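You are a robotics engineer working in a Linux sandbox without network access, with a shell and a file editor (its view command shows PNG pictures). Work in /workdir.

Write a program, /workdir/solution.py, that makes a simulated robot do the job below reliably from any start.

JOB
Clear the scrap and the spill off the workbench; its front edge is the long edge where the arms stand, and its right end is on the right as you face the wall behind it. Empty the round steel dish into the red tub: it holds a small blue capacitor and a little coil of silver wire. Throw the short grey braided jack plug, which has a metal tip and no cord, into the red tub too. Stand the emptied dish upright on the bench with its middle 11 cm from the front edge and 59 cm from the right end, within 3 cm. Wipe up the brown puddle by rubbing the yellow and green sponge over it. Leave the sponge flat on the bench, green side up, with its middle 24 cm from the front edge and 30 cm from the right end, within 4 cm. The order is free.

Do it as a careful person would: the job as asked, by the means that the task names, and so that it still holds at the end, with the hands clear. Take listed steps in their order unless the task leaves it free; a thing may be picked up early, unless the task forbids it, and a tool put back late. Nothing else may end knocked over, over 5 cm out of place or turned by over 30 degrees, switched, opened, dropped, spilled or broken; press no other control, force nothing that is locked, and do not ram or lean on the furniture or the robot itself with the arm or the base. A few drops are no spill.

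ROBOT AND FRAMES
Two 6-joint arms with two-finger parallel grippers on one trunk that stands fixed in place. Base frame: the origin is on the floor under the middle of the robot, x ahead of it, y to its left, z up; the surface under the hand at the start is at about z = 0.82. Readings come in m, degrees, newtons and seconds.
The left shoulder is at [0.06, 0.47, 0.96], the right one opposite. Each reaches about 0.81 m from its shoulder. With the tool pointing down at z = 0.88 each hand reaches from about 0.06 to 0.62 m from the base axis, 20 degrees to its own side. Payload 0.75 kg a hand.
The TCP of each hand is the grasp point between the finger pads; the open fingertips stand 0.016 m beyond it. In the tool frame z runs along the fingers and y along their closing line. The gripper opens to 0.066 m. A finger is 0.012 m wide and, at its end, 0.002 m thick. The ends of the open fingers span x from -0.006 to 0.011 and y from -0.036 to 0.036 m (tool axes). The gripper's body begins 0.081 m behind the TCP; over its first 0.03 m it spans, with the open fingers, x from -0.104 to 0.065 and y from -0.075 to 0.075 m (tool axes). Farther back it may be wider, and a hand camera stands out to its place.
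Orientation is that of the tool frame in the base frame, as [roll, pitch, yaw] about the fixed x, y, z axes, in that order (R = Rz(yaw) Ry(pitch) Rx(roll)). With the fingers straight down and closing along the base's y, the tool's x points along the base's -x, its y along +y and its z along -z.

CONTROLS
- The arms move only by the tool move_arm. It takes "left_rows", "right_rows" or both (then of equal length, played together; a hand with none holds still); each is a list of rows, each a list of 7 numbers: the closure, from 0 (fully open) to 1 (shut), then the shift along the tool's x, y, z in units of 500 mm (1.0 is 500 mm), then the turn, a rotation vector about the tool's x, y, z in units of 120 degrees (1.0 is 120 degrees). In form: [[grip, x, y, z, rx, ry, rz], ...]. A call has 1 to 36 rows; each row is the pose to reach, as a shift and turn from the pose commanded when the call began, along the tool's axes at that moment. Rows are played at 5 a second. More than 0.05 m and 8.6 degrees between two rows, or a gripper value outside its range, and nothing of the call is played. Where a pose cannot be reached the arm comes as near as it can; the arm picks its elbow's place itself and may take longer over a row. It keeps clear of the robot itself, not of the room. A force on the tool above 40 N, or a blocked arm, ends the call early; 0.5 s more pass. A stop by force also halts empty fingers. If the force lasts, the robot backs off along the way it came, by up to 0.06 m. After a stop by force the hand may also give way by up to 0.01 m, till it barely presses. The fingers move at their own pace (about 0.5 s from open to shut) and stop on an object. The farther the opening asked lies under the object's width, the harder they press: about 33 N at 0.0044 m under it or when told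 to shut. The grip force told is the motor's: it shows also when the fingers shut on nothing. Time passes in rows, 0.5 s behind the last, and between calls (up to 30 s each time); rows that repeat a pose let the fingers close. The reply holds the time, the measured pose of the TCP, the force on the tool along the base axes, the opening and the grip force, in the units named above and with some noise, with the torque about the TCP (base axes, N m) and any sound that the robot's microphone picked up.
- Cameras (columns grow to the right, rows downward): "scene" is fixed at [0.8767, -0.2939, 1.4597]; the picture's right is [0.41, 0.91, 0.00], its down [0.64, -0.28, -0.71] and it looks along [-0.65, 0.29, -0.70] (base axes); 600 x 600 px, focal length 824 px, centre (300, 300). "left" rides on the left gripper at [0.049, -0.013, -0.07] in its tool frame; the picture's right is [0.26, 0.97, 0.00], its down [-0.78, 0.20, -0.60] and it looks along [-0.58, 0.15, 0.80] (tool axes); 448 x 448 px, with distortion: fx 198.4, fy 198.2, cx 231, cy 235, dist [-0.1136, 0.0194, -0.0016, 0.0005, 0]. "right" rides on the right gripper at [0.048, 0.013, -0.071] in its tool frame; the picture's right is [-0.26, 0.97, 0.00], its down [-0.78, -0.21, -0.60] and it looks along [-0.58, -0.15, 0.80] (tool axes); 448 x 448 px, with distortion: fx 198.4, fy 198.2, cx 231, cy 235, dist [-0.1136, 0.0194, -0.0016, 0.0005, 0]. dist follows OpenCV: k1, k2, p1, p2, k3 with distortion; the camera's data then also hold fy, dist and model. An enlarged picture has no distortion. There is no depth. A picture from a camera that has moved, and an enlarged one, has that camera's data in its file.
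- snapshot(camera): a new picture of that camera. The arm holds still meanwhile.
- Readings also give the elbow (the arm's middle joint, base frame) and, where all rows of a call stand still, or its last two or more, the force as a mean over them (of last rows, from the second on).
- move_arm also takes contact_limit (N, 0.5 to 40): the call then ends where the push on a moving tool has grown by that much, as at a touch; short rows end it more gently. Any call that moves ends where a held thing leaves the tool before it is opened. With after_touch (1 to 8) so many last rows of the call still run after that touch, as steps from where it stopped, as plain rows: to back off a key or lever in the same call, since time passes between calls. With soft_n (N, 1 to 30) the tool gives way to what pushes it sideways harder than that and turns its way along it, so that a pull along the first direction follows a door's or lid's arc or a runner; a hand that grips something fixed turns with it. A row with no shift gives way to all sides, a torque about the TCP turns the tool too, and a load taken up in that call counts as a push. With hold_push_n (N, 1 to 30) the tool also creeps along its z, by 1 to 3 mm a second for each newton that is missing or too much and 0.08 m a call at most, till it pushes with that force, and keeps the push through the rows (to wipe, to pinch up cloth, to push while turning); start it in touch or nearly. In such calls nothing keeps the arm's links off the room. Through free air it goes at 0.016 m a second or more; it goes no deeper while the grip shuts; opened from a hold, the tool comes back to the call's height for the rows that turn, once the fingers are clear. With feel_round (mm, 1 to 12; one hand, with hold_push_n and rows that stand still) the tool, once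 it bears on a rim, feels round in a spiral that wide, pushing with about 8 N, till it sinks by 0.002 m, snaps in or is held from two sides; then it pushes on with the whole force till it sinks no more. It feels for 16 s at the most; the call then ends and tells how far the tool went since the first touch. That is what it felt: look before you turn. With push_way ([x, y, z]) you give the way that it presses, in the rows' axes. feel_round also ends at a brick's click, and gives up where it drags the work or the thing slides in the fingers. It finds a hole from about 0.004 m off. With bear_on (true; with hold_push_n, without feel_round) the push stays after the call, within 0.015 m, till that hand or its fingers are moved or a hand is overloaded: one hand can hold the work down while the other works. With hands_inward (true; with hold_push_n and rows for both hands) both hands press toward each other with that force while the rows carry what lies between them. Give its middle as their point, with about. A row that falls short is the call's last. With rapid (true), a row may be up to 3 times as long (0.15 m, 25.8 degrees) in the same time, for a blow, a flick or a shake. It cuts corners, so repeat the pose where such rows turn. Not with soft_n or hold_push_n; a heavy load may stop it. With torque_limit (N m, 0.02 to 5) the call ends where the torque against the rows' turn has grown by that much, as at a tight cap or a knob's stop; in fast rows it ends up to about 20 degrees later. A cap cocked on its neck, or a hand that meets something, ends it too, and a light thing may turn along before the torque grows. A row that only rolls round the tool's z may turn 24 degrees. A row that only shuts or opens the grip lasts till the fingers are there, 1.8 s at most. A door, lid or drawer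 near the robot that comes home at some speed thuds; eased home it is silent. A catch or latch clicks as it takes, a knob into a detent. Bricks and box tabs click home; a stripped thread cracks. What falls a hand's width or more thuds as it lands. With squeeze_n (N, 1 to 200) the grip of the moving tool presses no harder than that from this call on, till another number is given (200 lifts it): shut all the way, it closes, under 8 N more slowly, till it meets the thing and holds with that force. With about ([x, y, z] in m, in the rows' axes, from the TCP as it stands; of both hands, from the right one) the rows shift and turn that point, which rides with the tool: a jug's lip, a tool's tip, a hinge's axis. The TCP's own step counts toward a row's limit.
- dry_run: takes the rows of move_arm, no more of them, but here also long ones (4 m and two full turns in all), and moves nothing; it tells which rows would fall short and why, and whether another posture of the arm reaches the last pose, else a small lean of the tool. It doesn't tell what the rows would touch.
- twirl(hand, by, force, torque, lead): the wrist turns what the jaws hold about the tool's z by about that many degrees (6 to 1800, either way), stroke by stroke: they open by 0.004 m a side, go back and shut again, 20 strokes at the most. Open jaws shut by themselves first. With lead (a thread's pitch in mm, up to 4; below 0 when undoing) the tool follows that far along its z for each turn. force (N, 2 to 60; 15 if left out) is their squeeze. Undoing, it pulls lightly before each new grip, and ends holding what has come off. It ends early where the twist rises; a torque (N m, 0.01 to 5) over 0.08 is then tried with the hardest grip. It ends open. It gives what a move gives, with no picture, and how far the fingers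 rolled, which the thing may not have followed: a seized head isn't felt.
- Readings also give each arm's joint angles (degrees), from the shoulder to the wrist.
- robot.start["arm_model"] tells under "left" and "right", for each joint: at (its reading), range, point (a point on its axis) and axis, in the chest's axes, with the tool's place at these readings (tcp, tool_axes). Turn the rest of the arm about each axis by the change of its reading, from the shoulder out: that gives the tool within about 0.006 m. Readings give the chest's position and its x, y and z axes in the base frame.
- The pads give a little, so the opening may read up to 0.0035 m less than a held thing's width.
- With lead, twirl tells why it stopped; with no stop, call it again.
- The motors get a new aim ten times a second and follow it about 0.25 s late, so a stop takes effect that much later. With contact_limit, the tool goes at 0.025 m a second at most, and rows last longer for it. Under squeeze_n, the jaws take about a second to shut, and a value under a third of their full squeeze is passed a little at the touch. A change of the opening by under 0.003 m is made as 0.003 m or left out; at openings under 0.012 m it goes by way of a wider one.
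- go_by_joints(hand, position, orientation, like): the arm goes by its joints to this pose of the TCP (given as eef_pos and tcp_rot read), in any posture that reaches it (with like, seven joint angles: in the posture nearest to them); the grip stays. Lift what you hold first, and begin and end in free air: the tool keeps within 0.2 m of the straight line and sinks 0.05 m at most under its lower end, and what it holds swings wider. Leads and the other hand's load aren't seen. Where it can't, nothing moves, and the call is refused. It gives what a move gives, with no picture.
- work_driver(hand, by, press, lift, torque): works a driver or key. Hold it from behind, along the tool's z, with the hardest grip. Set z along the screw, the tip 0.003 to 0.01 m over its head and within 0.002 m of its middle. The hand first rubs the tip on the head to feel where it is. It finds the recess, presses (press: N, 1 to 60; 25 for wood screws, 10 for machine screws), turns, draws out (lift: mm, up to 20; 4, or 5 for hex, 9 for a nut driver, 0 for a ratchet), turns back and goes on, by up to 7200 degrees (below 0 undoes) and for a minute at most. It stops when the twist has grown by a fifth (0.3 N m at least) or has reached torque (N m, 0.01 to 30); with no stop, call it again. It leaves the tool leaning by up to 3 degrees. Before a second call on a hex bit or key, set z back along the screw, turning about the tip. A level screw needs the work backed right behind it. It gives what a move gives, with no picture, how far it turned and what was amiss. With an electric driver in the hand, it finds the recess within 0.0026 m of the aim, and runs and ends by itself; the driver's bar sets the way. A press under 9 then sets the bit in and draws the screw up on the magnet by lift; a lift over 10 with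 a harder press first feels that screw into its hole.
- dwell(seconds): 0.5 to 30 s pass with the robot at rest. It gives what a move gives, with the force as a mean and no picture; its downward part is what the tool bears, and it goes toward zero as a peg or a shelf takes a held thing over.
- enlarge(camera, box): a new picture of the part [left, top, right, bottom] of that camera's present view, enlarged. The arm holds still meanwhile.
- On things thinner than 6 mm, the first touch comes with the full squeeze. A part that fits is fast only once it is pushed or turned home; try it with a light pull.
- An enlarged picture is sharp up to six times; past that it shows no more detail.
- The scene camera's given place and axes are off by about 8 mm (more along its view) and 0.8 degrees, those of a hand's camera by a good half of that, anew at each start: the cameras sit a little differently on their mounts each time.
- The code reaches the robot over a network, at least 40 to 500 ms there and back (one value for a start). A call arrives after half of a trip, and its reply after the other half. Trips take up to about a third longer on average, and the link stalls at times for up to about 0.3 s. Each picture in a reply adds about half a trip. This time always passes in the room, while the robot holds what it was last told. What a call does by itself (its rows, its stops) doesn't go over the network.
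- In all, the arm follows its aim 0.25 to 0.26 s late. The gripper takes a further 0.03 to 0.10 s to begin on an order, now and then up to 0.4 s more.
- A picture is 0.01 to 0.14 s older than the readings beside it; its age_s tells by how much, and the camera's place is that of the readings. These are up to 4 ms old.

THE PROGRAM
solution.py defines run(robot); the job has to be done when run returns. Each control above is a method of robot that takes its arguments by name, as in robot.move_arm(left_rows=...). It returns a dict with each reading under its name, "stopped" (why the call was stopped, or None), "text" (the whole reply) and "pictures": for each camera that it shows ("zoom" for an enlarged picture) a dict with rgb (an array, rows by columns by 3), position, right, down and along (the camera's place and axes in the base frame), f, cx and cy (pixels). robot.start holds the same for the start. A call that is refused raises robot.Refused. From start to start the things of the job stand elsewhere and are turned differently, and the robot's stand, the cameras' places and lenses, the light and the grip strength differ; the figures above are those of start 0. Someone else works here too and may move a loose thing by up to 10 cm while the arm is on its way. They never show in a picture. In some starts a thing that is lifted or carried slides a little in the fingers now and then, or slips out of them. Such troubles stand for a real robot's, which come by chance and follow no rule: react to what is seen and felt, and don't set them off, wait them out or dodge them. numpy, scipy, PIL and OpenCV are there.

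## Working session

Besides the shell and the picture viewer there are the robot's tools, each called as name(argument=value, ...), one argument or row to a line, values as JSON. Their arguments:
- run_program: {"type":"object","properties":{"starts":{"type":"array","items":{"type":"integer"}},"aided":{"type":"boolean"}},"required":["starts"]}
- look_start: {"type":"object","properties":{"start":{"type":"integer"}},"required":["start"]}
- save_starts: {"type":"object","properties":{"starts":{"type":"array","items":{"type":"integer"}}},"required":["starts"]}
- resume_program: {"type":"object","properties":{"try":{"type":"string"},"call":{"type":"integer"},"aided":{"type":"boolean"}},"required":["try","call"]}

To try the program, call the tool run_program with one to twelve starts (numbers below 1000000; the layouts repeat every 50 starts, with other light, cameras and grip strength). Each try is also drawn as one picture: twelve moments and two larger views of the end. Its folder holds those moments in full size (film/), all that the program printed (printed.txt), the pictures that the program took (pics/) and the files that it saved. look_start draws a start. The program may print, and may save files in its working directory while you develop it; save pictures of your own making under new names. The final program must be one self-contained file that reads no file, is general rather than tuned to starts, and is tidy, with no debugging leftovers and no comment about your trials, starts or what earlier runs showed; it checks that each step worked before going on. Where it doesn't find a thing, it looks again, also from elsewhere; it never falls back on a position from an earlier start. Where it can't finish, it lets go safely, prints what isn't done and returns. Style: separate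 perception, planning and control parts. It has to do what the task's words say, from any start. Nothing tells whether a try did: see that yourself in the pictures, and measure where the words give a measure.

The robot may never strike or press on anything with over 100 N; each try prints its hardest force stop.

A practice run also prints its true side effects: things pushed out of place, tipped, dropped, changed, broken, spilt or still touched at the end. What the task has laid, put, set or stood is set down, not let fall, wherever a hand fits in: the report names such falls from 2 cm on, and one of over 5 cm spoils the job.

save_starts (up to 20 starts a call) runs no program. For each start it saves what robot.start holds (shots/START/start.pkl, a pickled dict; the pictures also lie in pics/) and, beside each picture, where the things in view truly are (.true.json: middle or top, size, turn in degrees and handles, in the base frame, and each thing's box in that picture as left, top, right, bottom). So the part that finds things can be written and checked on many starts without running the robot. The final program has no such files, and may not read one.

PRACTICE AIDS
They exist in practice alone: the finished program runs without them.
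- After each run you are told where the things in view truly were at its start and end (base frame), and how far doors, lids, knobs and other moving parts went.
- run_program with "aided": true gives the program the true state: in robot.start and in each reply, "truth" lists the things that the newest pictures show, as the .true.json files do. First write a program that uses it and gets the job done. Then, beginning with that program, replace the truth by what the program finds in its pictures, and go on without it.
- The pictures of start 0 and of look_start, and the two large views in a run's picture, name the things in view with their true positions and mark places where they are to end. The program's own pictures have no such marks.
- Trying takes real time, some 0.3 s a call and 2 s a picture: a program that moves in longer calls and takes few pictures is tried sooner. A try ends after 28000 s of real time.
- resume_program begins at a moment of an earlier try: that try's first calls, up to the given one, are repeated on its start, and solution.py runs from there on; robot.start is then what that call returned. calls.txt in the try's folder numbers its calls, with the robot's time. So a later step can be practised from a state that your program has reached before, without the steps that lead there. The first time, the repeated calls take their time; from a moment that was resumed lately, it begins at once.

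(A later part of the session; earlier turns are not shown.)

```bash
cd /workdir; cat src/20_plan.py
```

```text
# ---------------------------------------------------------------- planning: reach and clearance

def excess(value, easy, limit):
    """Zero up to easy, one at limit, and prohibitive beyond it."""
    share = np.maximum((value - easy) / (limit - easy), 0)
    return np.where(share > 1, 100 + share, share ** 2)


FEASIBLE = 100  # plans that cost less break no limit


class Arm:
    """One arm's geometry, and how its true tool pose lies against the readings."""

    def __init__(self, model, chest):
        points = np.array(model["point"]) + chest
        self.shoulder = points[1]
        self.upper, self.fore = distance(points[1], points[3]), distance(points[3], points[5])
        self.hand = distance(points[5], np.add(model["tcp"], chest))
        self.offset, self.twist = np.zeros(3), np.eye(3)

    def true(self, read):
        return Pose(read.p + self.offset, self.twist @ read.R)

    def as_read(self, true):
        return Pose(true.p - self.offset, self.twist.T @ true.R)

    def outward(self, xy):
        """The heading from the shoulder to a place."""
        return bearing(np.asarray(xy)[..., :2] - self.shoulder[:2])

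    def joints(self, read):
        """The angles at waist, shoulder and elbow and the wrist's swivel, bend and roll for poses as read."""
        wrist = read.p - self.hand * read.R[..., 2]
        out, up = np.linalg.norm(wrist[..., :2] - self.shoulder[:2], axis=-1), wrist[..., 2] - self.shoulder[2]
        elbow = np.arccos(np.clip((out ** 2 + up ** 2 - self.upper ** 2 - self.fore ** 2) / (2 * self.upper * self.fore), -1, 1))
        lean = np.arctan2(out, up) - np.arctan2(self.fore * np.sin(elbow), self.upper + self.fore * np.cos(elbow))
        waist = self.outward(wrist)
        m = np.swapaxes(turn(UP, waist) @ turn(Y_AXIS, np.degrees(lean + elbow)), -1, -2) @ read.R
        rest = [lean, elbow, np.arctan2(m[..., 1, 2], m[..., 0, 2]), np.arccos(np.clip(m[..., 2, 2], -1, 1)),
                np.arctan2(m[..., 2, 1], -m[..., 2, 0])]
        return np.stack([waist, *np.degrees(rest)], -1)

    def forearm(self, joints):
        """The forearm's pose at the wrist, its z pointing away from the elbow."""
        waist, lean, elbow = np.moveaxis(joints[..., :3], -1, 0)
        upper, fore = (turn(UP, waist) @ turn(Y_AXIS, angle) for angle in (lean, lean + elbow))
        return Pose(self.shoulder + self.upper * upper[..., 2] + self.fore * fore[..., 2], fore)

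    def tool(self, joints):
        swivel, bend, roll = np.moveaxis(joints[..., 3:], -1, 0)
        forearm = self.forearm(joints)
        orientation = forearm.R @ turn(UP, swivel) @ turn(Y_AXIS, bend) @ turn(UP, roll)
        return Pose(forearm.p + self.hand * orientation[..., 2], orientation)

    def links(self, poses):
        """Points along the forearm."""
        return self.forearm(self.joints(self.as_read(poses))) @ np.outer([0, -0.08, -0.16], UP)

    def strain(self, poses):
        """The cost of poses by how near they bring the joints to their ends."""
        _, lean, elbow, swivel, bend, roll = np.moveaxis(self.joints(self.as_read(poses)), -1, 0)
        return (excess(-elbow, -52, -20) + excess(elbow, 130, 145) + excess(lean, 62, 77)
                + excess(-bend, -38, -16) + excess(bend, 105, 121)
                + excess(np.abs(swivel), 90, 160) + excess(np.abs(roll), 90, 165))


def tool_orientation(yaw, tilt=0.0, lean_heading=None):
    """Fingers down, closing across the heading yaw, then tilted so that they point towards lean_heading (or yaw)."""
    axis = at_height(heading((yaw if lean_heading is None else lean_heading) - 90.0), -BENCH_Z)
    return turn(axis, tilt) @ turn(UP, yaw) @ FINGERS_DOWN


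def finger_points(opening):
    """Points on the fingers' hull in the tool frame, from the tips up."""
    back = np.array([0, 0.008, 0.016, 0.026, 0.038, 0.052, 0.07])
    return np.array([(x, side * (opening / 2 + y), FINGERTIP - 0.001 - b) for b in back for side in (-1, 1)
                     for x in (-0.005 - 0.3 * b, 0.006 + 0.22 * b) for y in (0, 0.002 + 0.48 * b)])


def box_points(xs, ys, zs):
    return [(x, y, z) for x in xs for y in ys for z in zs]


# The fingers' rail, the housing behind it, the camera in front of it, and the wrist.
BODY_POINTS = np.array(box_points((-0.035, 0.035), (-0.075, -0.037, 0, 0.037, 0.075), (-0.081, -0.111))
                       + box_points((-0.104, -0.07), (-0.025, 0.025), (-0.088, -0.135))
                       + box_points((0.065,), (-0.03, 0, 0.03), (-0.06, -0.111))
                       + [(0.04 * c, 0.04 * s, -0.17) for c, s in heading(np.arange(0, 360, 60))])
FOREARM_RADIUS = 0.045
PLATFORM_FRONT, PLATFORM_TOP = 0.19, 0.90


def hull_points(shape):
    """Points round the foot and the top of a shape, in its own frame."""
    spokes = heading(np.arange(15, 360, 30.0))
    ring = np.sign(spokes) * (np.array([shape.length, shape.width]) / 2 - shape.corner) + shape.corner * spokes
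    ring = np.r_[ring, (ring + np.roll(ring, 1, axis=0)) / 2]
    return np.concatenate([np.c_[ring, np.full(len(ring), z)] for z in (0, shape.height)])


class Room:
    """What stands in the way."""

    def __init__(self, things):
        self.things = [thing for thing in things if thing is not None]

    def plus(self, *things):
        return Room([*self.things, *things])

    def gap(self, points):
        """The least distance of each set of points from the things and from the robot's own platform."""
        gaps = [np.maximum(points[..., 0] - PLATFORM_FRONT, points[..., 2] - PLATFORM_TOP)]
        gaps += [np.maximum(thing.outside(points), points[..., 2] - BENCH_Z - thing.shape.height) for thing in self.things]
        return np.min(gaps, axis=0).min(-1)

    def cost(self, arm, poses, opening, load=None, touched=()):
        """The cost of tool poses by reach and clearance. Fingers and load may come near the things in touched."""
        whole = self.plus(*touched)
        body, links = poses @ BODY_POINTS, arm.links(poses)
        body_gap = np.minimum(whole.gap(body), body[..., 2].min(-1) - BENCH_Z)
        link_gap = np.minimum(whole.gap(links), links[..., 2].min(-1) - BENCH_Z) - FOREARM_RADIUS
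        low_points = finger_points(opening) if load is None else np.r_[finger_points(opening), load]
        return (arm.strain(poses) + excess(-body_gap, -0.03, -0.004) + excess(-link_gap, -0.05, -0.01)
                + excess(-self.gap(poses @ low_points), -0.018, -0.002))


def arm_yaw(arm, pose):
    """The tool's yaw, counted so that the way from one value to another stays within the wrist's range."""
    outward = arm.outward(pose.p)
    return outward + wrapped(bearing(pose.R[:, 1]) - 90 - outward)


def route(arm, room, start, goal, opening, load=None):
    """The lowest clear path of the form up, across, down; as poses, with its cost."""
    swing = arm_yaw(arm, goal) - arm_yaw(arm, start)
    unswung = Pose(goal.p, turn(UP, -swing) @ goal.R)
    count = 2 + int(max(distance(start.p, goal.p) / 0.015, abs(swing) / 8))
    across = [start.toward(unswung, share) for share in np.linspace(0, 1, count)]
    across = Pose.stack([Pose(pose.p, turn(UP, swing * share) @ pose.R) for pose, share in zip(across, np.linspace(0, 1, count))])
    options = []
    for least in min(start.p[2], goal.p[2]) + np.arange(0, 0.15, 0.01):
        path = across.shifted(np.maximum(least - across.p[:, 2:], 0) * UP)
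        options.append((room.cost(arm, path, opening, load)[1:].max() + 4 * (least - BENCH_Z), path))
    cost, path = min(options, key=lambda option: option[0])
    return [path[k] for k in range(count)] + [goal], cost


# ---------------------------------------------------------------- planning: the steps

@dataclass(frozen=True, eq=False)
class Grasp:
    """A tool pose on a thing, given in the thing's own frame."""
    hand: str
    on_thing: Pose
    opening: float
    cost: float

    def pose(self, thing):
        return thing.pose @ self.on_thing


def with_tips_at(xy, height, orientation, opening):
    """The tool pose with the middle of its fingertips over xy and their lowest corner at this height."""
    tips = finger_points(opening)[:8] @ orientation.T
    return Pose(at_height(xy, height - tips[:, 2].min()) - FINGERTIP * orientation[:, 2] * (1, 1, 0), orientation)


def grasp_cost(arm, room, thing, pose, opening, hover):
    poses = Pose.stack([pose.raised(height) for height in (0, hover / 2, hover)])
    return room.cost(arm, poses, opening, touched=[thing]).max(0)


def plan_pinches(arms, room, thing, opening, tip_height, hover):
    """Grasps across a thing's width, the best first."""
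    grasps = []
    for hand, arm in arms.items():
        for yaw in (thing.yaw, thing.yaw + 180):
            leans = [(tilt, yaw) for tilt in (0, 12, -12, 24, -24, 36)] + [(tilt, yaw + side) for tilt in (8, 16) for side in (90, -90)]
            for tilt, lean_heading in leans:
                pose = with_tips_at(thing.xy, tip_height, tool_orientation(yaw, tilt, lean_heading), opening)
                awkward = abs(tilt) / 30 if lean_heading == yaw else tilt / 8
                cost = grasp_cost(arm, room, thing, pose, opening, hover) + awkward
                grasps.append(Grasp(hand, thing.pose.inverse() @ pose, opening, cost))
    return sorted(grasps, key=lambda grasp: grasp.cost)


# The sponge is as wide as the open jaws. One finger goes down beside it and keeps nudging it while the other follows.
# For each stage: the roll, and how far the first fingertip is beside the sponge and over its top.
STRADDLE = [(12, 0.004, 0.035), (12, 0.004, 0.008), (12, 0.004, -0.008), (12, -0.002, -0.008), (0, -0.006, -0.010), (0, -0.008, -0.021)]


def plan_straddle(arms, room, sponge):
    """The best way of getting a finger down either side of the sponge, as (cost, hand, tool poses in its frame)."""
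    options = []
    for hand, arm in arms.items():
        for yaw, tilt, side in product((0, 180), (0, 12, -12, 24, -24), (-1, 1)):
            level = tool_orientation(yaw, tilt)
            tip = np.array([0, side * np.sign(level[1, 1]) * FULL_OPENING / 2, FINGERTIP - 0.001])
            stages = []
            for roll, beside, over in STRADDLE:
                orientation = turn(X_AXIS, -side * roll) @ level
                stages.append(Pose(np.array([0, side * (FULL_OPENING / 2 + beside), SPONGE.height + over]) - orientation @ tip, orientation))
            cost = room.cost(arm, sponge.pose @ Pose.stack(stages), FULL_OPENING, touched=[sponge]).max()
            options.append((cost + abs(tilt) / 20, hand, stages))
    return min(options, key=lambda option: option[0])


def plan_drop(arm, room, tub, held, opening):
    """The tool poses over and in the tub for letting go of a small thing, and their cost; held are its points."""
    options = []
    points = np.r_[finger_points(opening), held]
    for tilt in (0, 10, 20, 30, 40):
        for yaw in arm.outward(tub.xy) + np.array([0, -30, 30]):
            orientation = tool_orientation(yaw, tilt, arm.outward(tub.xy))
            for height in (0.016, 0.026, 0.036, 0.046):
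                pose = with_tips_at(tub.xy + heading(arm.outward(tub.xy)) * np.tan(np.radians(tilt)) * (TUB.height - height) / 2,
                                    height, orientation, opening)
                placed = pose @ points
                pose = pose.raised(max(BENCH_Z + 0.008 - placed[:, 2].min(), 0))
                placed = pose @ points
                free = np.maximum(-tub.outside(placed) - 0.003, placed[:, 2] - BENCH_Z - TUB.height).min()
                over = pose.raised(BENCH_Z + TUB.height + 0.02 - placed[:, 2].min())
                cost = room.cost(arm, Pose.stack([pose, over]), opening, touched=[tub]).max()
                options.append((cost + excess(-free, -0.016, -0.006) + 25 * height + tilt / 60, over, pose))
    return min(options, key=lambda option: option[0])


DISH_OPENING = 0.022
DISH_HOVER = 0.05
POUR_TILTS = np.arange(0, 131, 10)
POUR_YAWS = np.arange(-140, 141, 10)


def rim_grip(tilt, side):
    """The tool's pose in the dish's frame for a grip on its wall; the fingers point along x, tilted from upright."""
    tip_height = 0.011
    middle = 0.55 * (DISH.height - tip_height) * np.tan(np.radians(tilt))
    return with_tips_at((middle, side * (DISH.corner - 0.002)), tip_height, tool_orientation(0.0, tilt), 0.0).raised(-BENCH_Z)


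def plan_dish_stand(arm, room, xy, grip, capacitor=None):
    """The dish's yaw that best suits taking or leaving it at a place with this grip; as (cost, Thing)."""
    yaws = np.arange(0, 360, 7.5)
    dish = Thing(DISH, np.asarray(xy))
    poses = Pose(np.tile(at_height(xy), (len(yaws), 1)), turn(UP, yaws)) @ grip
    costs = np.max([room.cost(arm, poses.raised(height), DISH_OPENING, touched=[dish]) for height in (0, DISH_HOVER)], axis=0)
    costs += np.abs(wrapped(bearing(poses.R[..., 1]) - 90 - arm.outward(xy))) / 300
    if capacitor is not None:
        gap = capacitor.outside(poses @ finger_points(DISH_OPENING)[:16]).min(-1)
        costs += np.clip(1 - gap / 0.008, 0, 1.5)
    return costs.min(), replace(dish, yaw=yaws[costs.argmin()])


def plan_pour(arm, room, tub, grip):
    """The cost and the poses of the held dish as it tips over the tub, from level to past upright.

    For each part of the rim that could serve as the lip, the dish's yaw along the way is found by dynamic programming.
    """
    load = grip.inverse() @ hull_points(DISH)[::2]
    tilts = POUR_TILTS[:, None] + 0.0 * POUR_YAWS
    yaws = arm.outward(tub.xy) + POUR_YAWS + 0.0 * tilts
    apart = np.abs(np.subtract.outer(POUR_YAWS, POUR_YAWS))
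    best = (np.inf, None)
    for lip_angle in bearing(grip.p) + np.arange(80, 281, 20):
        lip = np.r_[DISH.corner * heading(lip_angle), DISH.height]
        orientations = turn(UP, yaws) @ turn(np.r_[heading(lip_angle + 90), 0], tilts)
        lips = at_height(tub.xy - 0.012 * heading(yaws + lip_angle), TUB.height + 0.015)
        lips[..., 2] += DISH.height * np.maximum(np.cos(np.radians(tilts)), 0)
        dishes = Pose(lips - orientations @ lip, orientations)
        lifts = np.maximum(BENCH_Z + 0.028 - ((dishes @ grip) @ BODY_POINTS)[..., 2].min(-1), 0)
        dishes = dishes.shifted(lifts[..., None] * UP)
        costs = room.plus(tub).cost(arm, dishes @ grip, 0.005, load) + excess(lifts, 0, 0.045) * 4
        wrist = arm.joints(arm.as_read(dishes @ grip))[..., 3:]
        total, ways = costs[0], []
        for k in range(1, len(POUR_TILTS)):
            swing = np.abs(wrist[k, :, None] - wrist[k - 1, None, :]).max(-1)
            step = total + excess(apart, 0, 21) / (2 if POUR_TILTS[k] < 70 else 1) + excess(swing, 15, 45)
            ways.append(step.argmin(1))
            total = step.min(1) + costs[k]
        columns = [total.argmin()]
        for way in ways[::-1]:
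            columns.insert(0, way[columns[0]])
        cost = total.min() if total.min() >= FEASIBLE else total.min() / 5
        if cost < best[0]:
            best = (cost, [dishes[k, column] for k, column in enumerate(columns)])
    return best


def plan_dish_grasp(arms, room, dish, capacitor, destination, tub=None):
    """The best grip for bringing the dish to a place, by way of a pour into the tub if one is given."""
    options = []
    for (hand, arm), tilt, side in product(arms.items(), (20, 32, 42, 52), (-1, 1)):
        grip = rim_grip(tilt, side)
        cost, turned = plan_dish_stand(arm, room.plus(tub), dish.xy, grip, capacitor)
        cost += plan_dish_stand(arm, room.plus(tub), destination, grip)[0] + tilt / 100
        options.append((Grasp(hand, dish.pose.inverse() @ turned.pose @ grip, DISH_OPENING, cost), grip))
    best = None
    for grasp, grip in sorted(options, key=lambda option: option[0].cost):
        if best is not None and grasp.cost >= best.cost:
            break
        if tub is not None and grasp.cost < FEASIBLE:
            grasp = replace(grasp, cost=grasp.cost + plan_pour(arms[grasp.hand], room, tub, grip)[0])
        if best is None or grasp.cost < best.cost:
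            best = grasp
    return best


SPONGE_GRIP = 0.042


def plan_wipe(arm, room, spill, grip):
    """The cost and the poses of the held sponge for rubbing to and fro over the places in spill, clear of the things."""
    load = grip.inverse() @ hull_points(SPONGE)
    edges = np.r_[finger_points(SPONGE_GRIP), load]
    spill = spill[::len(spill) // 400 + 1]
    best = (np.inf, None)
    for yaw in np.arange(0, 360, 15):
        axes = heading(np.array([yaw, yaw + 90]))
        low, high = (spill @ axes.T).min(0), (spill @ axes.T).max(0)
        middle, half = (low + high) / 2, np.maximum((high - low) / 2 - (0.022, 0.0), (0, 0.022))
        if arm.strain(Thing(SPONGE, middle @ axes, yaw).pose @ grip) >= FEASIBLE:
            continue
        stroke = np.linspace(-half[1], half[1], int(half[1] / 0.003))
        lanes = np.linspace(-half[0], half[0], int(np.ceil(half[0] / 0.014)) + 1)
        wanted = (middle + [(lane, side) for lane in lanes for side in (*stroke, *stroke[::-1])]) @ axes
        places = Grid.around(middle @ axes, 0.1, 0.004).points().reshape(-1, 3)
        orientation = turn(UP, yaw)
        places = places[room.gap((Pose(places, np.tile(orientation, (len(places), 1, 1))) @ grip) @ edges) > 0.007]
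        if not len(places):
            continue
        path = places[np.linalg.norm(wanted[:, None] - places[:, :2], axis=-1).argmin(1)]
        passes = (Thing(SPONGE, np.zeros(2), yaw).outside(spill[:, None] - path[:, :2]) < -0.006).sum(1)
        sponges = Pose(path, np.tile(orientation, (len(path), 1, 1)))
        cost = room.cost(arm, sponges @ grip, SPONGE_GRIP).max() + 60 * np.mean(np.maximum(1 - passes / 8, 0))
        cost += 100 * max(np.linalg.norm(np.diff(path, axis=0), axis=-1).max() - 0.03, 0)
        if cost < best[0]:
            best = (cost, [sponges[k] for k in range(len(path))])
    return best


def plan_sponge_rest(arm, room, xy, grip):
    """The sponge's place, and the shift that draws the open jaws off along its length, where they don't catch it."""
    options = []
    for yaw, way in product(np.arange(0, 360, 15), (-1, 1)):
        sponge = Thing(SPONGE, xy, yaw)
        pose, shift = sponge.pose @ grip, np.r_[way * 0.068 * heading(yaw), 0]
        poses = Pose.stack([pose, pose.shifted(shift / 2), pose.shifted(shift), pose.shifted(shift).raised(0.04)])
        cost = room.cost(arm, poses, FULL_OPENING).max() + excess(-room.gap(sponge.pose @ hull_points(SPONGE)), -0.02, 0.0)
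        options.append((cost + abs(wrapped(bearing(pose.R[:, 1]) - 90)) / 90 + 8 * shift[0], sponge, shift))
    return min(options, key=lambda option: option[0])
```

```bash
cd /workdir; cat src/30_control.py src/40_job.py
```

```text
# ---------------------------------------------------------------- control

class Stopped(Failed):
    """A move ended early."""


class Hand:
    """Moves one tool along true poses, taking up the play that friction gives each joint."""
    PLAY = np.array([0.15, 0.95, 0.55, 0.2, 0.25, 0.15])
    ROWS_A_CALL = 22

    def __init__(self, robot, readings, name):
        self.robot, self.readings, self.name = robot, readings, name
        self.arm = Arm(readings["arm_model"][name], np.array(readings["chest position"]))
        self.slack = np.zeros(6)  # how far each joint's command leads the joint
        self.aimed_opening = FULL_OPENING

    @property
    def read(self):
        angles = self.readings[self.name + "_tcp_rot"]
        return Pose(np.array(self.readings[self.name + "_eef_pos"]), Rotation.from_euler("xyz", angles, degrees=True).as_matrix())

    @property
    def pose(self):
        return self.arm.true(self.read)

    @property
    def opening(self):
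        return self.readings[self.name + "_width"]

    def _send(self, steps, **options):
        closure = float(np.clip(1 - self.aimed_opening / FULL_OPENING, 0, 1))
        rows = [[closure, *(step.p / 0.5).tolist(), *(turn_between(np.eye(3), step.R) / 120).tolist()] for step in steps]
        try:
            reply = self.robot.move_arm(**{self.name + "_rows": rows}, **options)
        except self.robot.Refused as refusal:
            raise Stopped(f"the {self.name} arm refused a move: {refusal}") from refusal
        self.readings.update(reply)
        if reply["stopped"]:
            self.slack = np.zeros(6)
            raise Stopped(reply["stopped"])

    def _play(self, poses, **options):
        joints, slack, steps = self.arm.joints(self.read), self.slack, []
        commanded = self.arm.tool(joints + slack).inverse()
        for goal in self.arm.joints(self.arm.as_read(Pose.stack(poses))):
            joints, slack = goal, np.clip(slack + 6 * wrapped(goal - joints), -self.PLAY, self.PLAY)
            steps.append(commanded @ self.arm.tool(joints + slack))
        self._send(steps, **options)
        self.slack = np.clip(wrapped(joints + slack - self.arm.joints(self.read)), -self.PLAY, self.PLAY)

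    def follow(self, path, step=0.02, swing=5.0, **options):
        """Goes through the poses of a path, by at most this step and this swing in a row."""
        poses = [self.pose]
        for goal in path:
            start = poses[-1]
            count = int(max(distance(start.p, goal.p) / step, np.linalg.norm(turn_between(start.R, goal.R)) / swing)) + 1
            poses += [start.toward(goal, (k + 1) / count) for k in range(count)]
        for first in range(1, len(poses), self.ROWS_A_CALL):
            self._play(poses[first:first + self.ROWS_A_CALL], **options)

    def settle(self, goal, tolerance=0.001, tries=4):
        """Corrects what is left of the way to a pose."""
        for _ in range(tries):
            if distance(self.pose.p, goal.p) < tolerance:
                return
            self.follow([goal], step=0.005)

    def go(self, goal, step=0.008, tolerance=0.001, tries=3):
        self.follow([goal], step)
        self.settle(goal, tolerance, tries)

    def set_opening(self, opening, **options):
        """Moves the fingers and waits for them. A soft thing that gives way can end the call early, so it is repeated."""
        self.aimed_opening = opening
        for _ in range(4):
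            with suppress(Stopped):
                return self._send([Pose(np.zeros(3), np.eye(3))] * 5, **options)


class Cameras:
    """Takes pictures and ties them to one map of the bench."""

    def __init__(self, robot, hands):
        self.robot, self.hands = robot, hands
        self.map = BenchMap()
        self.tints = {}
        self.scene_pose = View(robot.start["pictures"]["scene"]).pose
        self.given_mounts = {name: hand.read.inverse() @ View(robot.start["pictures"][name]).pose for name, hand in hands.items()}
        self.mounts = dict(self.given_mounts)

    def _take(self, camera):
        view = View(self.robot.snapshot(camera=camera)["pictures"][camera], self.tints.get(camera))
        self.tints[camera] = view.tint
        return view

    def scene(self):
        return self._take("scene").at(self.scene_pose)

    def glance(self, hand):
        """The view from a hand at its pose as read, and the tool's pose as read."""
        view = self._take(hand.name)
        return view, view.pose @ self.given_mounts[hand.name].inverse()

    def locate(self, hand, view, read, opening, search):
        """Finds the true pose of a hand's view and learns from it how the arm's readings err. None if it can't."""
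        mount = self.mounts[hand.name]
        view.fingers = finger_mask(view, mount, opening)
        located = self.map.locate(view.at(hand.arm.true(read) @ mount), search)
        if located is not None:
            true = located.pose @ mount.inverse()
            hand.arm.offset, hand.arm.twist = true.p - read.p, true.R @ read.R.T
        return located

    def look(self, hand):
        """The view from a hand at its true pose, or failing that at the pose last learnt."""
        view, read = self.glance(hand)
        for search in (22, 60):
            located = self.locate(hand, view, read, hand.opening, search)
            if located is not None:
                return located
        return view.at(hand.arm.true(read) @ self.mounts[hand.name])

    def zoom(self, view, point, radius, hand=None):
        """An enlarged picture of what lies round a point in the latest view of the scene camera, or of a hand's."""
        camera, size = hand.name if hand else "scene", view.rgb.shape[0]
        side = int(np.clip(2 * radius * view.focal[0] / distance(point, view.pose.p), size / 6, size))
        left, top = np.clip(np.round(view.project(point) - side / 2), 0, size - side).astype(int).tolist()
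        picture = self.robot.enlarge(camera=camera, box=[left, top, left + side, top + side])["pictures"]["zoom"]
        close = View(picture, view.tint).at(view.pose)
        if hand:
            close.fingers = finger_mask(close, self.mounts[camera], hand.opening)
        return close


# ---------------------------------------------------------------- the job

SURVEY_PLACES = {"right": [(0.33, -0.16, 1.06), (0.36, -0.33, 1.10), (0.31, -0.44, 1.11)],
                 "left": [(0.36, 0.03, 1.04), (0.38, 0.30, 1.04)]}
PARKED = {"left": Pose(np.array([0.27, 0.42, 1.08]), FINGERS_DOWN), "right": Pose(np.array([0.27, -0.42, 1.10]), FINGERS_DOWN)}
SAFE_Z = 1.10
FINDERS = {"tub": find_tub, "dish": find_dish, "sponge": find_sponge,
           "plug": lambda *where: next(iter(find_plugs(*where)), None)}


class Job:
    def __init__(self, robot):
        readings = dict(robot.start)
        self.hands = {name: Hand(robot, readings, name) for name in HANDS}
        self.arms = {name: hand.arm for name, hand in self.hands.items()}
        self.cameras = Cameras(robot, self.hands)
        self.edges = None
        self.things = {}

    def room(self, *without):
        return Room(thing for name, thing in self.things.items() if name not in without)

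    def travel(self, hand, goal, room, load=None, step=0.02):
        hand.follow(route(hand.arm, room, hand.pose, goal, hand.aimed_opening, load)[0], step)

    def park(self, hand):
        goal = PARKED[hand.name]
        if distance(hand.pose.p, goal.p) > 0.05:
            self.travel(hand, goal, self.room())

    def survey(self):
        """Calibrates the cameras against each other and finds the bench's edges."""
        cameras, shots = self.cameras, []
        for name, places in SURVEY_PLACES.items():
            hand = self.hands[name]
            if name == "right":
                hand.follow([hand.pose.raised(max(SAFE_Z - hand.pose.p[2], 0))])
            for place in places:
                hand.follow([Pose(np.array(place), FINGERS_DOWN)], step=0.025)
                shots.append((hand, *cameras.glance(hand)))
            self.park(hand)
        for name, hand in self.hands.items():
            mounts = [calibrate_mount(view, cameras.given_mounts[name], hand.opening) for owner, view, _ in shots if owner is hand]
            mounts = [mount for mount in mounts if mount is not None]
            cameras.mounts[name] = min(mounts, key=lambda mount: sum(distance(mount.p, other.p) for other in mounts))
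        scene = cameras.scene()
        cameras.map.add(scene)
        located = [(view.at(read @ cameras.mounts[hand.name]), read.p, cameras.locate(hand, view, read, hand.opening, 70))
                   for hand, view, read in shots]
        cameras.scene_pose = adjust_scene_camera(scene, [entry for entry in located if entry[2] is not None])
        scene = scene.at(cameras.scene_pose)
        cameras.map = BenchMap()
        cameras.map.add(scene)
        views = [scene] + [cameras.locate(hand, view, read, hand.opening, 50) for hand, view, read in shots]
        views = [view for view in views if view is not None]
        for view in views[1:]:
            cameras.map.add(view)
        self.edges = find_edges(views)
        return views

    # ------------------------------------------------------------ finding things

    def refresh(self, view, *names):
        """Updates the things that a view shows; says whether it showed them all."""
        found = {name: FINDERS[name](view, self.things[name].xy, 0.13) for name in names}
        for name, thing in found.items():
            if thing is not None:
                self.things[name] = thing.turned_like(self.things[name])
        return all(found.values())

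    def find_plug(self, view):
        others = self.room("plug")
        for plug in find_plugs(view):
            if self.edges.depth(plug.xy) > 0 and others.gap(at_height(plug.xy)[None]) > 0.008:
                close = find_plugs(self.cameras.zoom(view, at_height(plug.xy), 0.06), plug.xy, 0.015)
                if close:
                    return close[0]
        return None

    # ------------------------------------------------------------ the steps

    def throw_plug(self):
        plug = self.things["plug"]
        grasp = plan_pinches(self.arms, self.room("plug"), plug, 0.026, 0.0, 0.04)[0]
        hand = self.hands[grasp.hand]
        hand.aimed_opening = grasp.opening
        self.travel(hand, grasp.pose(plug).raised(0.04), self.room())
        for height in (0.012, 0.0):
            self.refresh(self.cameras.look(hand), "plug")
            hand.follow([grasp.pose(self.things["plug"]).raised(height)], 0.004)
        self.cameras.look(hand)
        hand.set_opening(0.0)
        hand.follow([hand.pose.raised(0.025)], 0.005)
        self.cameras.look(hand)
        del self.things["plug"]
        held = grasp.on_thing.inverse() @ hull_points(PLUG)
        _, over, _ = plan_drop(hand.arm, self.room("tub"), self.things["tub"], held, 0.02)
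        self.travel(hand, over, self.room(), held)
        self.refresh(self.cameras.look(hand), "tub")
        _, over, inside = plan_drop(hand.arm, self.room("tub"), self.things["tub"], held, 0.02)
        hand.follow([over, inside], 0.006)
        hand.set_opening(0.02)
        hand.follow([over], 0.008)
        hand.aimed_opening = FULL_OPENING
        hand.follow([over.raised(0.03)])
        view = self.cameras.look(hand)
        self.cameras.zoom(view, at_height(self.things["tub"].xy, 0.02), 0.07, hand)
        self.park(hand)

    def empty_dish(self):
        goal = self.edges.place(*DISH_GOAL)
        scene = self.cameras.scene()
        self.refresh(scene, "dish", "tub", "sponge")
        dish = self.things["dish"]
        capacitor = find_capacitor(self.cameras.zoom(scene, at_height(dish.xy, 0.015), 0.06), dish.xy, 0.04, 0.004)
        grasp = plan_dish_grasp(self.arms, self.room("dish", "tub"), dish, capacitor, goal, self.things["tub"])
        hand = self.hands[grasp.hand]
        hand.aimed_opening = grasp.opening
        self.travel(hand, grasp.pose(dish).raised(DISH_HOVER), self.room())
        for height in (0.026, 0.0):
            self.refresh(self.cameras.look(hand), "dish")
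            hand.go(grasp.pose(self.things["dish"]).raised(height), 0.004, 0.002, 2)
        self.cameras.look(hand)
        hand.set_opening(0.0)
        self.cameras.look(hand)
        hand.follow([hand.pose.raised(0.02)], 0.004)
        self.cameras.look(hand)
        del self.things["dish"]
        grip = grasp.on_thing
        load = grip.inverse() @ hull_points(DISH)
        pour = plan_pour(hand.arm, self.room("tub"), self.things["tub"], grip)[1]
        self.travel(hand, pour[0] @ grip, self.room(), load, 0.012)
        self.refresh(self.cameras.look(hand), "tub")
        self.cameras.scene()
        pour = [pose @ grip for pose in plan_pour(hand.arm, self.room("tub"), self.things["tub"], grip)[1]]
        hand.follow(pour[:10], 0.01, 4)
        for pose in pour[10:]:
            hand.follow([pose], 0.008, 3)
            scene = self.cameras.scene()
            self.cameras.zoom(scene, at_height(self.things["tub"].xy, 0.06), 0.1)
            self.cameras.look(hand)
        hand.follow(pour[::-1], 0.012, 5)
        self.cameras.look(hand)
        stand = plan_dish_stand(hand.arm, self.room(), goal, grip)[1]
        self.travel(hand, (stand.pose @ grip).raised(0.02), self.room(), load, 0.012)
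        self.cameras.look(hand)
        hand.go(stand.pose @ grip, 0.003, 0.002, 2)
        self.cameras.look(hand)
        hand.set_opening(DISH_OPENING)
        self.things["dish"] = stand
        hand.follow([hand.pose.raised(DISH_HOVER)], 0.006)
        view = self.cameras.look(hand)
        self.refresh(view, "dish")
        self.cameras.zoom(view, at_height(self.things["dish"].xy, 0.015), 0.05, hand)
        hand.aimed_opening = FULL_OPENING
        self.park(hand)

    def wipe(self, spill):
        self.refresh(self.cameras.scene(), "dish", "tub", "sponge")
        sponge = self.things["sponge"]
        _, name, stages = plan_straddle(self.arms, self.room("sponge"), sponge)
        hand = self.hands[name]
        self.travel(hand, sponge.pose @ stages[0], self.room())
        self.refresh(self.cameras.look(hand), "sponge")
        sponge = self.things.pop("sponge")
        hand.follow([sponge.pose @ stages[1]], 0.005)
        hand.follow([sponge.pose @ stage for stage in stages[2:]], 0.002, 2)
        self.cameras.look(hand)
        hand.set_opening(SPONGE_GRIP)
        grip = replace(sponge, xy=hand.pose.p[:2] + FINGERTIP * hand.pose.R[:2, 2]).pose.inverse() @ hand.pose
        load = grip.inverse() @ hull_points(SPONGE)
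        hand.follow([hand.pose.raised(0.015)], 0.005)
        strokes = [pose @ grip for pose in plan_wipe(hand.arm, self.room(), spill, grip)[1]]
        self.travel(hand, strokes[0].raised(0.015), self.room(), load)
        self.cameras.look(hand)
        hand.follow([pose.raised(-0.004) for pose in strokes + strokes[::-1]][::2], 0.015)
        hand.follow([strokes[0].raised(0.018)], 0.006)
        _, rest, shift = plan_sponge_rest(hand.arm, self.room(), self.edges.place(*SPONGE_GOAL), grip)
        self.travel(hand, (rest.pose @ grip).raised(0.015), self.room(), load)
        self.cameras.look(hand)
        hand.go(rest.pose @ grip, 0.004, 0.002, 2)
        hand.set_opening(FULL_OPENING)
        self.things["sponge"] = rest
        hand.follow([hand.pose.shifted(shift)], 0.004)
        hand.follow([hand.pose.raised(0.05)], 0.008)
        self.refresh(self.cameras.look(hand), "sponge")
        self.travel(hand, Pose(at_height(spill.mean(0) + (0.02, 0), 0.13), FINGERS_DOWN), self.room())
        self.cameras.look(hand)
        self.park(hand)
        scene = self.cameras.scene()
        for place in (spill.mean(0), self.things["tub"].xy, self.things["dish"].xy):
            self.cameras.zoom(scene, at_height(place, 0.01), 0.08)

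    def run(self):
        scene = self.survey()[0]
        self.things = {"tub": find_tub(scene), "dish": find_dish(scene), "sponge": find_sponge(scene)}
        spill = find_puddle(scene)
        self.things["plug"] = self.find_plug(scene)
        self.throw_plug()
        self.empty_dish()
        self.wipe(spill)


def run(robot):
    Job(robot).run()
```

```bash
cd /workdir; cat dev/build.sh dev/rec.py dev/tail.py dev/lib.py dev/shots.py; ls runs shots | head -80
```

```text
cd /workdir; if [ "$1" = final ]; then cat src/*.py > solution.py; else cat src/*.py dev/rec.py dev/tail.py > solution.py; fi; python -B -c "import solution"; rm -rf __pycache__


# ================================================================ dev recorder
import pickle, traceback
LOG = []
class _Rec:
    def __init__(s, robot): s._r = robot; s.start = robot.start; s.Refused = robot.Refused; s.n = 0; s.truth = {}; s.t = 0; s._note(robot.start); LOG.append(('start', 0, {}, robot.start))
    def _note(s, r):
        for t in r.get('truth') or []: s.truth[t['name']] = t
        s.t = r.get('time_s', s.t)
    def __getattr__(s, name):
        def call(**kw):
            r = getattr(s._r, name)(**kw); s.n += 1; s._note(r)
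            LOG.append((name, s.n, kw, {k: v for k, v in r.items() if k != 'text'}))
            if r.get('stopped'): note('STOP', r['stopped'])
            if 'sound' in r['text'] or 'heard' in r['text']: note('SOUND', [l for l in r['text'].split('\n') if 'sound' in l or 'heard' in l])
            return r
        return call
REC = None
NOTES = []
def fmt(x):
    if isinstance(x, Thing): return 'Thing(%.4f %.4f %.1f)' % (*x.xy, x.yaw)
    if isinstance(x, Pose): return 'Pose(%s yaw %.1f tilt %.1f)' % (np.round(x.p, 4), bearing(x.R[:, 1]) - 90, np.degrees(np.arccos(np.clip(-x.R[2, 2], -1, 1))))
    if isinstance(x, np.ndarray): return np.array2string(x, precision=4, suppress_small=True)
    if isinstance(x, float): return '%.4g' % x
    if isinstance(x, (list, tuple)) and len(x) < 6: return '[' + ', '.join(map(fmt, x)) + ']'
    return str(x)
def note(*a): NOTES.append('%3d %5.1f ' % (REC.n, REC.t) + ' '.join(map(fmt, a)))
def recorded(body):
    def run(robot):
        global REC
        REC = _Rec(robot)
        try: body(REC)
        except Exception: note(traceback.format_exc()); print(traceback.format_exc()[-150:])
        pickle.dump(LOG, open('log.pkl', 'wb')); open('notes.txt', 'w').write('\n'.join(NOTES) + '\n')
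    return run
_look = Cameras.look
def look(self, hand):
    v = _look(self, hand)
    LOG.append(('view', REC.n, dict(hand=hand.name, p=v.pose.p, R=v.pose.R, tint=v.tint, mp=self.mounts[hand.name].p, mR=self.mounts[hand.name].R, opening=hand.opening), {}))
    note('  look', hand.name, len(v.ties[0]) if hasattr(v, 'ties') else 'NOT LOCATED', hand.pose, np.round(hand.arm.offset * 1000, 1), np.round(turn_between(np.eye(3), hand.arm.twist), 1))
    return v
Cameras.look = look
_scene = Cameras.scene
def scene(self):
    v = _scene(self); LOG.append(('view', REC.n, dict(hand='scene', p=v.pose.p, R=v.pose.R, tint=v.tint), {})); return v
Cameras.scene = scene
_follow = Hand.follow
def follow(self, path, *a, **k):
    _follow(self, path, *a, **k)
    note('    moved', self.name, path[-1], 'err', np.round((self.pose.p - path[-1].p) * 1000, 1), np.round(turn_between(path[-1].R, self.pose.R), 1), 'F', self.readings[self.name + '_force'], 'w', self.opening)
Hand.follow = follow
NAMES = dict(tub='red battery recycling tub', dish='steel dish', sponge='sponge', plug='braided jack plug', capacitor='blue capacitor', coil='tinned wire coil')
def _wrap(name, show):
    f = globals()[name]
    def g(*a, **k):
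        r = f(*a, **k); note(name, *show(r)); return r
    globals()[name] = g
_wrap('plan_pinches', lambda r: (r[0].hand, r[0].cost, r[0].on_thing))
_wrap('plan_drop', lambda r: (r[0], r[2]))
_wrap('plan_dish_grasp', lambda r: (r.hand, r.cost, r.on_thing))
_wrap('plan_straddle', lambda r: r[:2])
_wrap('plan_wipe', lambda r: (r[0], r[1] and r[1][0], r[1] and len(r[1])))
_wrap('plan_sponge_rest', lambda r: r)
_wrap('route', lambda r: (r[1], max(p.p[2] for p in r[0])))
_wrap('find_capacitor', lambda r: (r,))
_wrap('find_edges', lambda r: (None,) if r is None else (r.corner, bearing(r.inward)))
def _tr(n):
    t = REC.truth.get(NAMES[n]); return None if t is None else (t['centre'], t.get('yaw'), t.get('tilt'))
for _n, _f in list(FINDERS.items()):
    def _g(*a, _n=_n, _f=_f):
        r = _f(*a); note('find', _n, r, 'true', _tr(_n)); return r
    FINDERS[_n] = _g
_so = Hand.set_opening
def so(self, *a, **k):
    _so(self, *a, **k); note('grip', self.name, a, self.opening, self.readings[self.name + '_gripper_force'])
Hand.set_opening = so
_look2 = Cameras.look
def look2(self, hand):
    v = _look2(self, hand)
    if 'truth' in REC.start and hand.aimed_opening < 0.01: note('     held? dish', _tr('dish'), 'cap', _tr('capacitor'), 'coil', _tr('coil'), 'plug', _tr('plug'))
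    return v
Cameras.look = look2
run = recorded(run)
import glob,sys,pickle,time,json
sys.path.insert(0,'/workdir/dev')
from mont import mont
from truth import truth,start
for _f in sorted(glob.glob('/workdir/src/*.py')): exec(compile(open(_f).read(),_f,'exec'))
def readpose(r,h): return Pose(np.array(r[h+'_eef_pos']),Rotation.from_euler('xyz',r[h+'_tcp_rot'],degrees=True).as_matrix())
def tyaw(t):
    if 'yaw' in t: return t['yaw']
    c=np.array(t['corners']); e=c[1]-c[0]; e2=c[2]-c[1]
    return bearing(e2 if np.linalg.norm(e2)>np.linalg.norm(e) else e)
from lib import *
def pics(run,a=0,b=9999,cams=None):
    L=pickle.load(open(glob.glob('/workdir/runs/%s*/log.pkl'%run)[0],'rb'))
    return [(n,c,p) for name,n,kw,r in L if a<=n<=b for c,p in (r.get('pictures') or {}).items() if cams is None or c in cams]
def show(P,cols=4,size=336,out='/workdir/dev/m1.png'):
    ims=[]
    for n,c,p in P:
        im=cv2.resize((255*(p['rgb'][...,::-1]/255.)**0.7).astype(np.uint8),(size,size),interpolation=cv2.INTER_AREA)
        cv2.putText(im,'%d %s'%(n,c),(4,14),0,0.5,(0,255,255),1); ims.append(im)
    mont(ims,cols,out)
if __name__=='__main__':
    P=pics(sys.argv[1],int(sys.argv[2]),int(sys.argv[3]),sys.argv[4].split(',') if len(sys.argv)>4 and sys.argv[4]!='-' else None)
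    show(P,*(int(x) for x in sys.argv[5:]))
runs:
003_start4
004_start0
005_start1
005_start3
005_start4
006_start0
006_start1
007_start1
007_start4
008_start1
008_start4
009_start4
010_start1
010_start4
011_start0
011_start1

shots:
0
1
10
11
12
13
14
15
16
17
18
19
2
20
21
22
23
24
25
26
27
28
29
3
4
5
6
7
8
9
```

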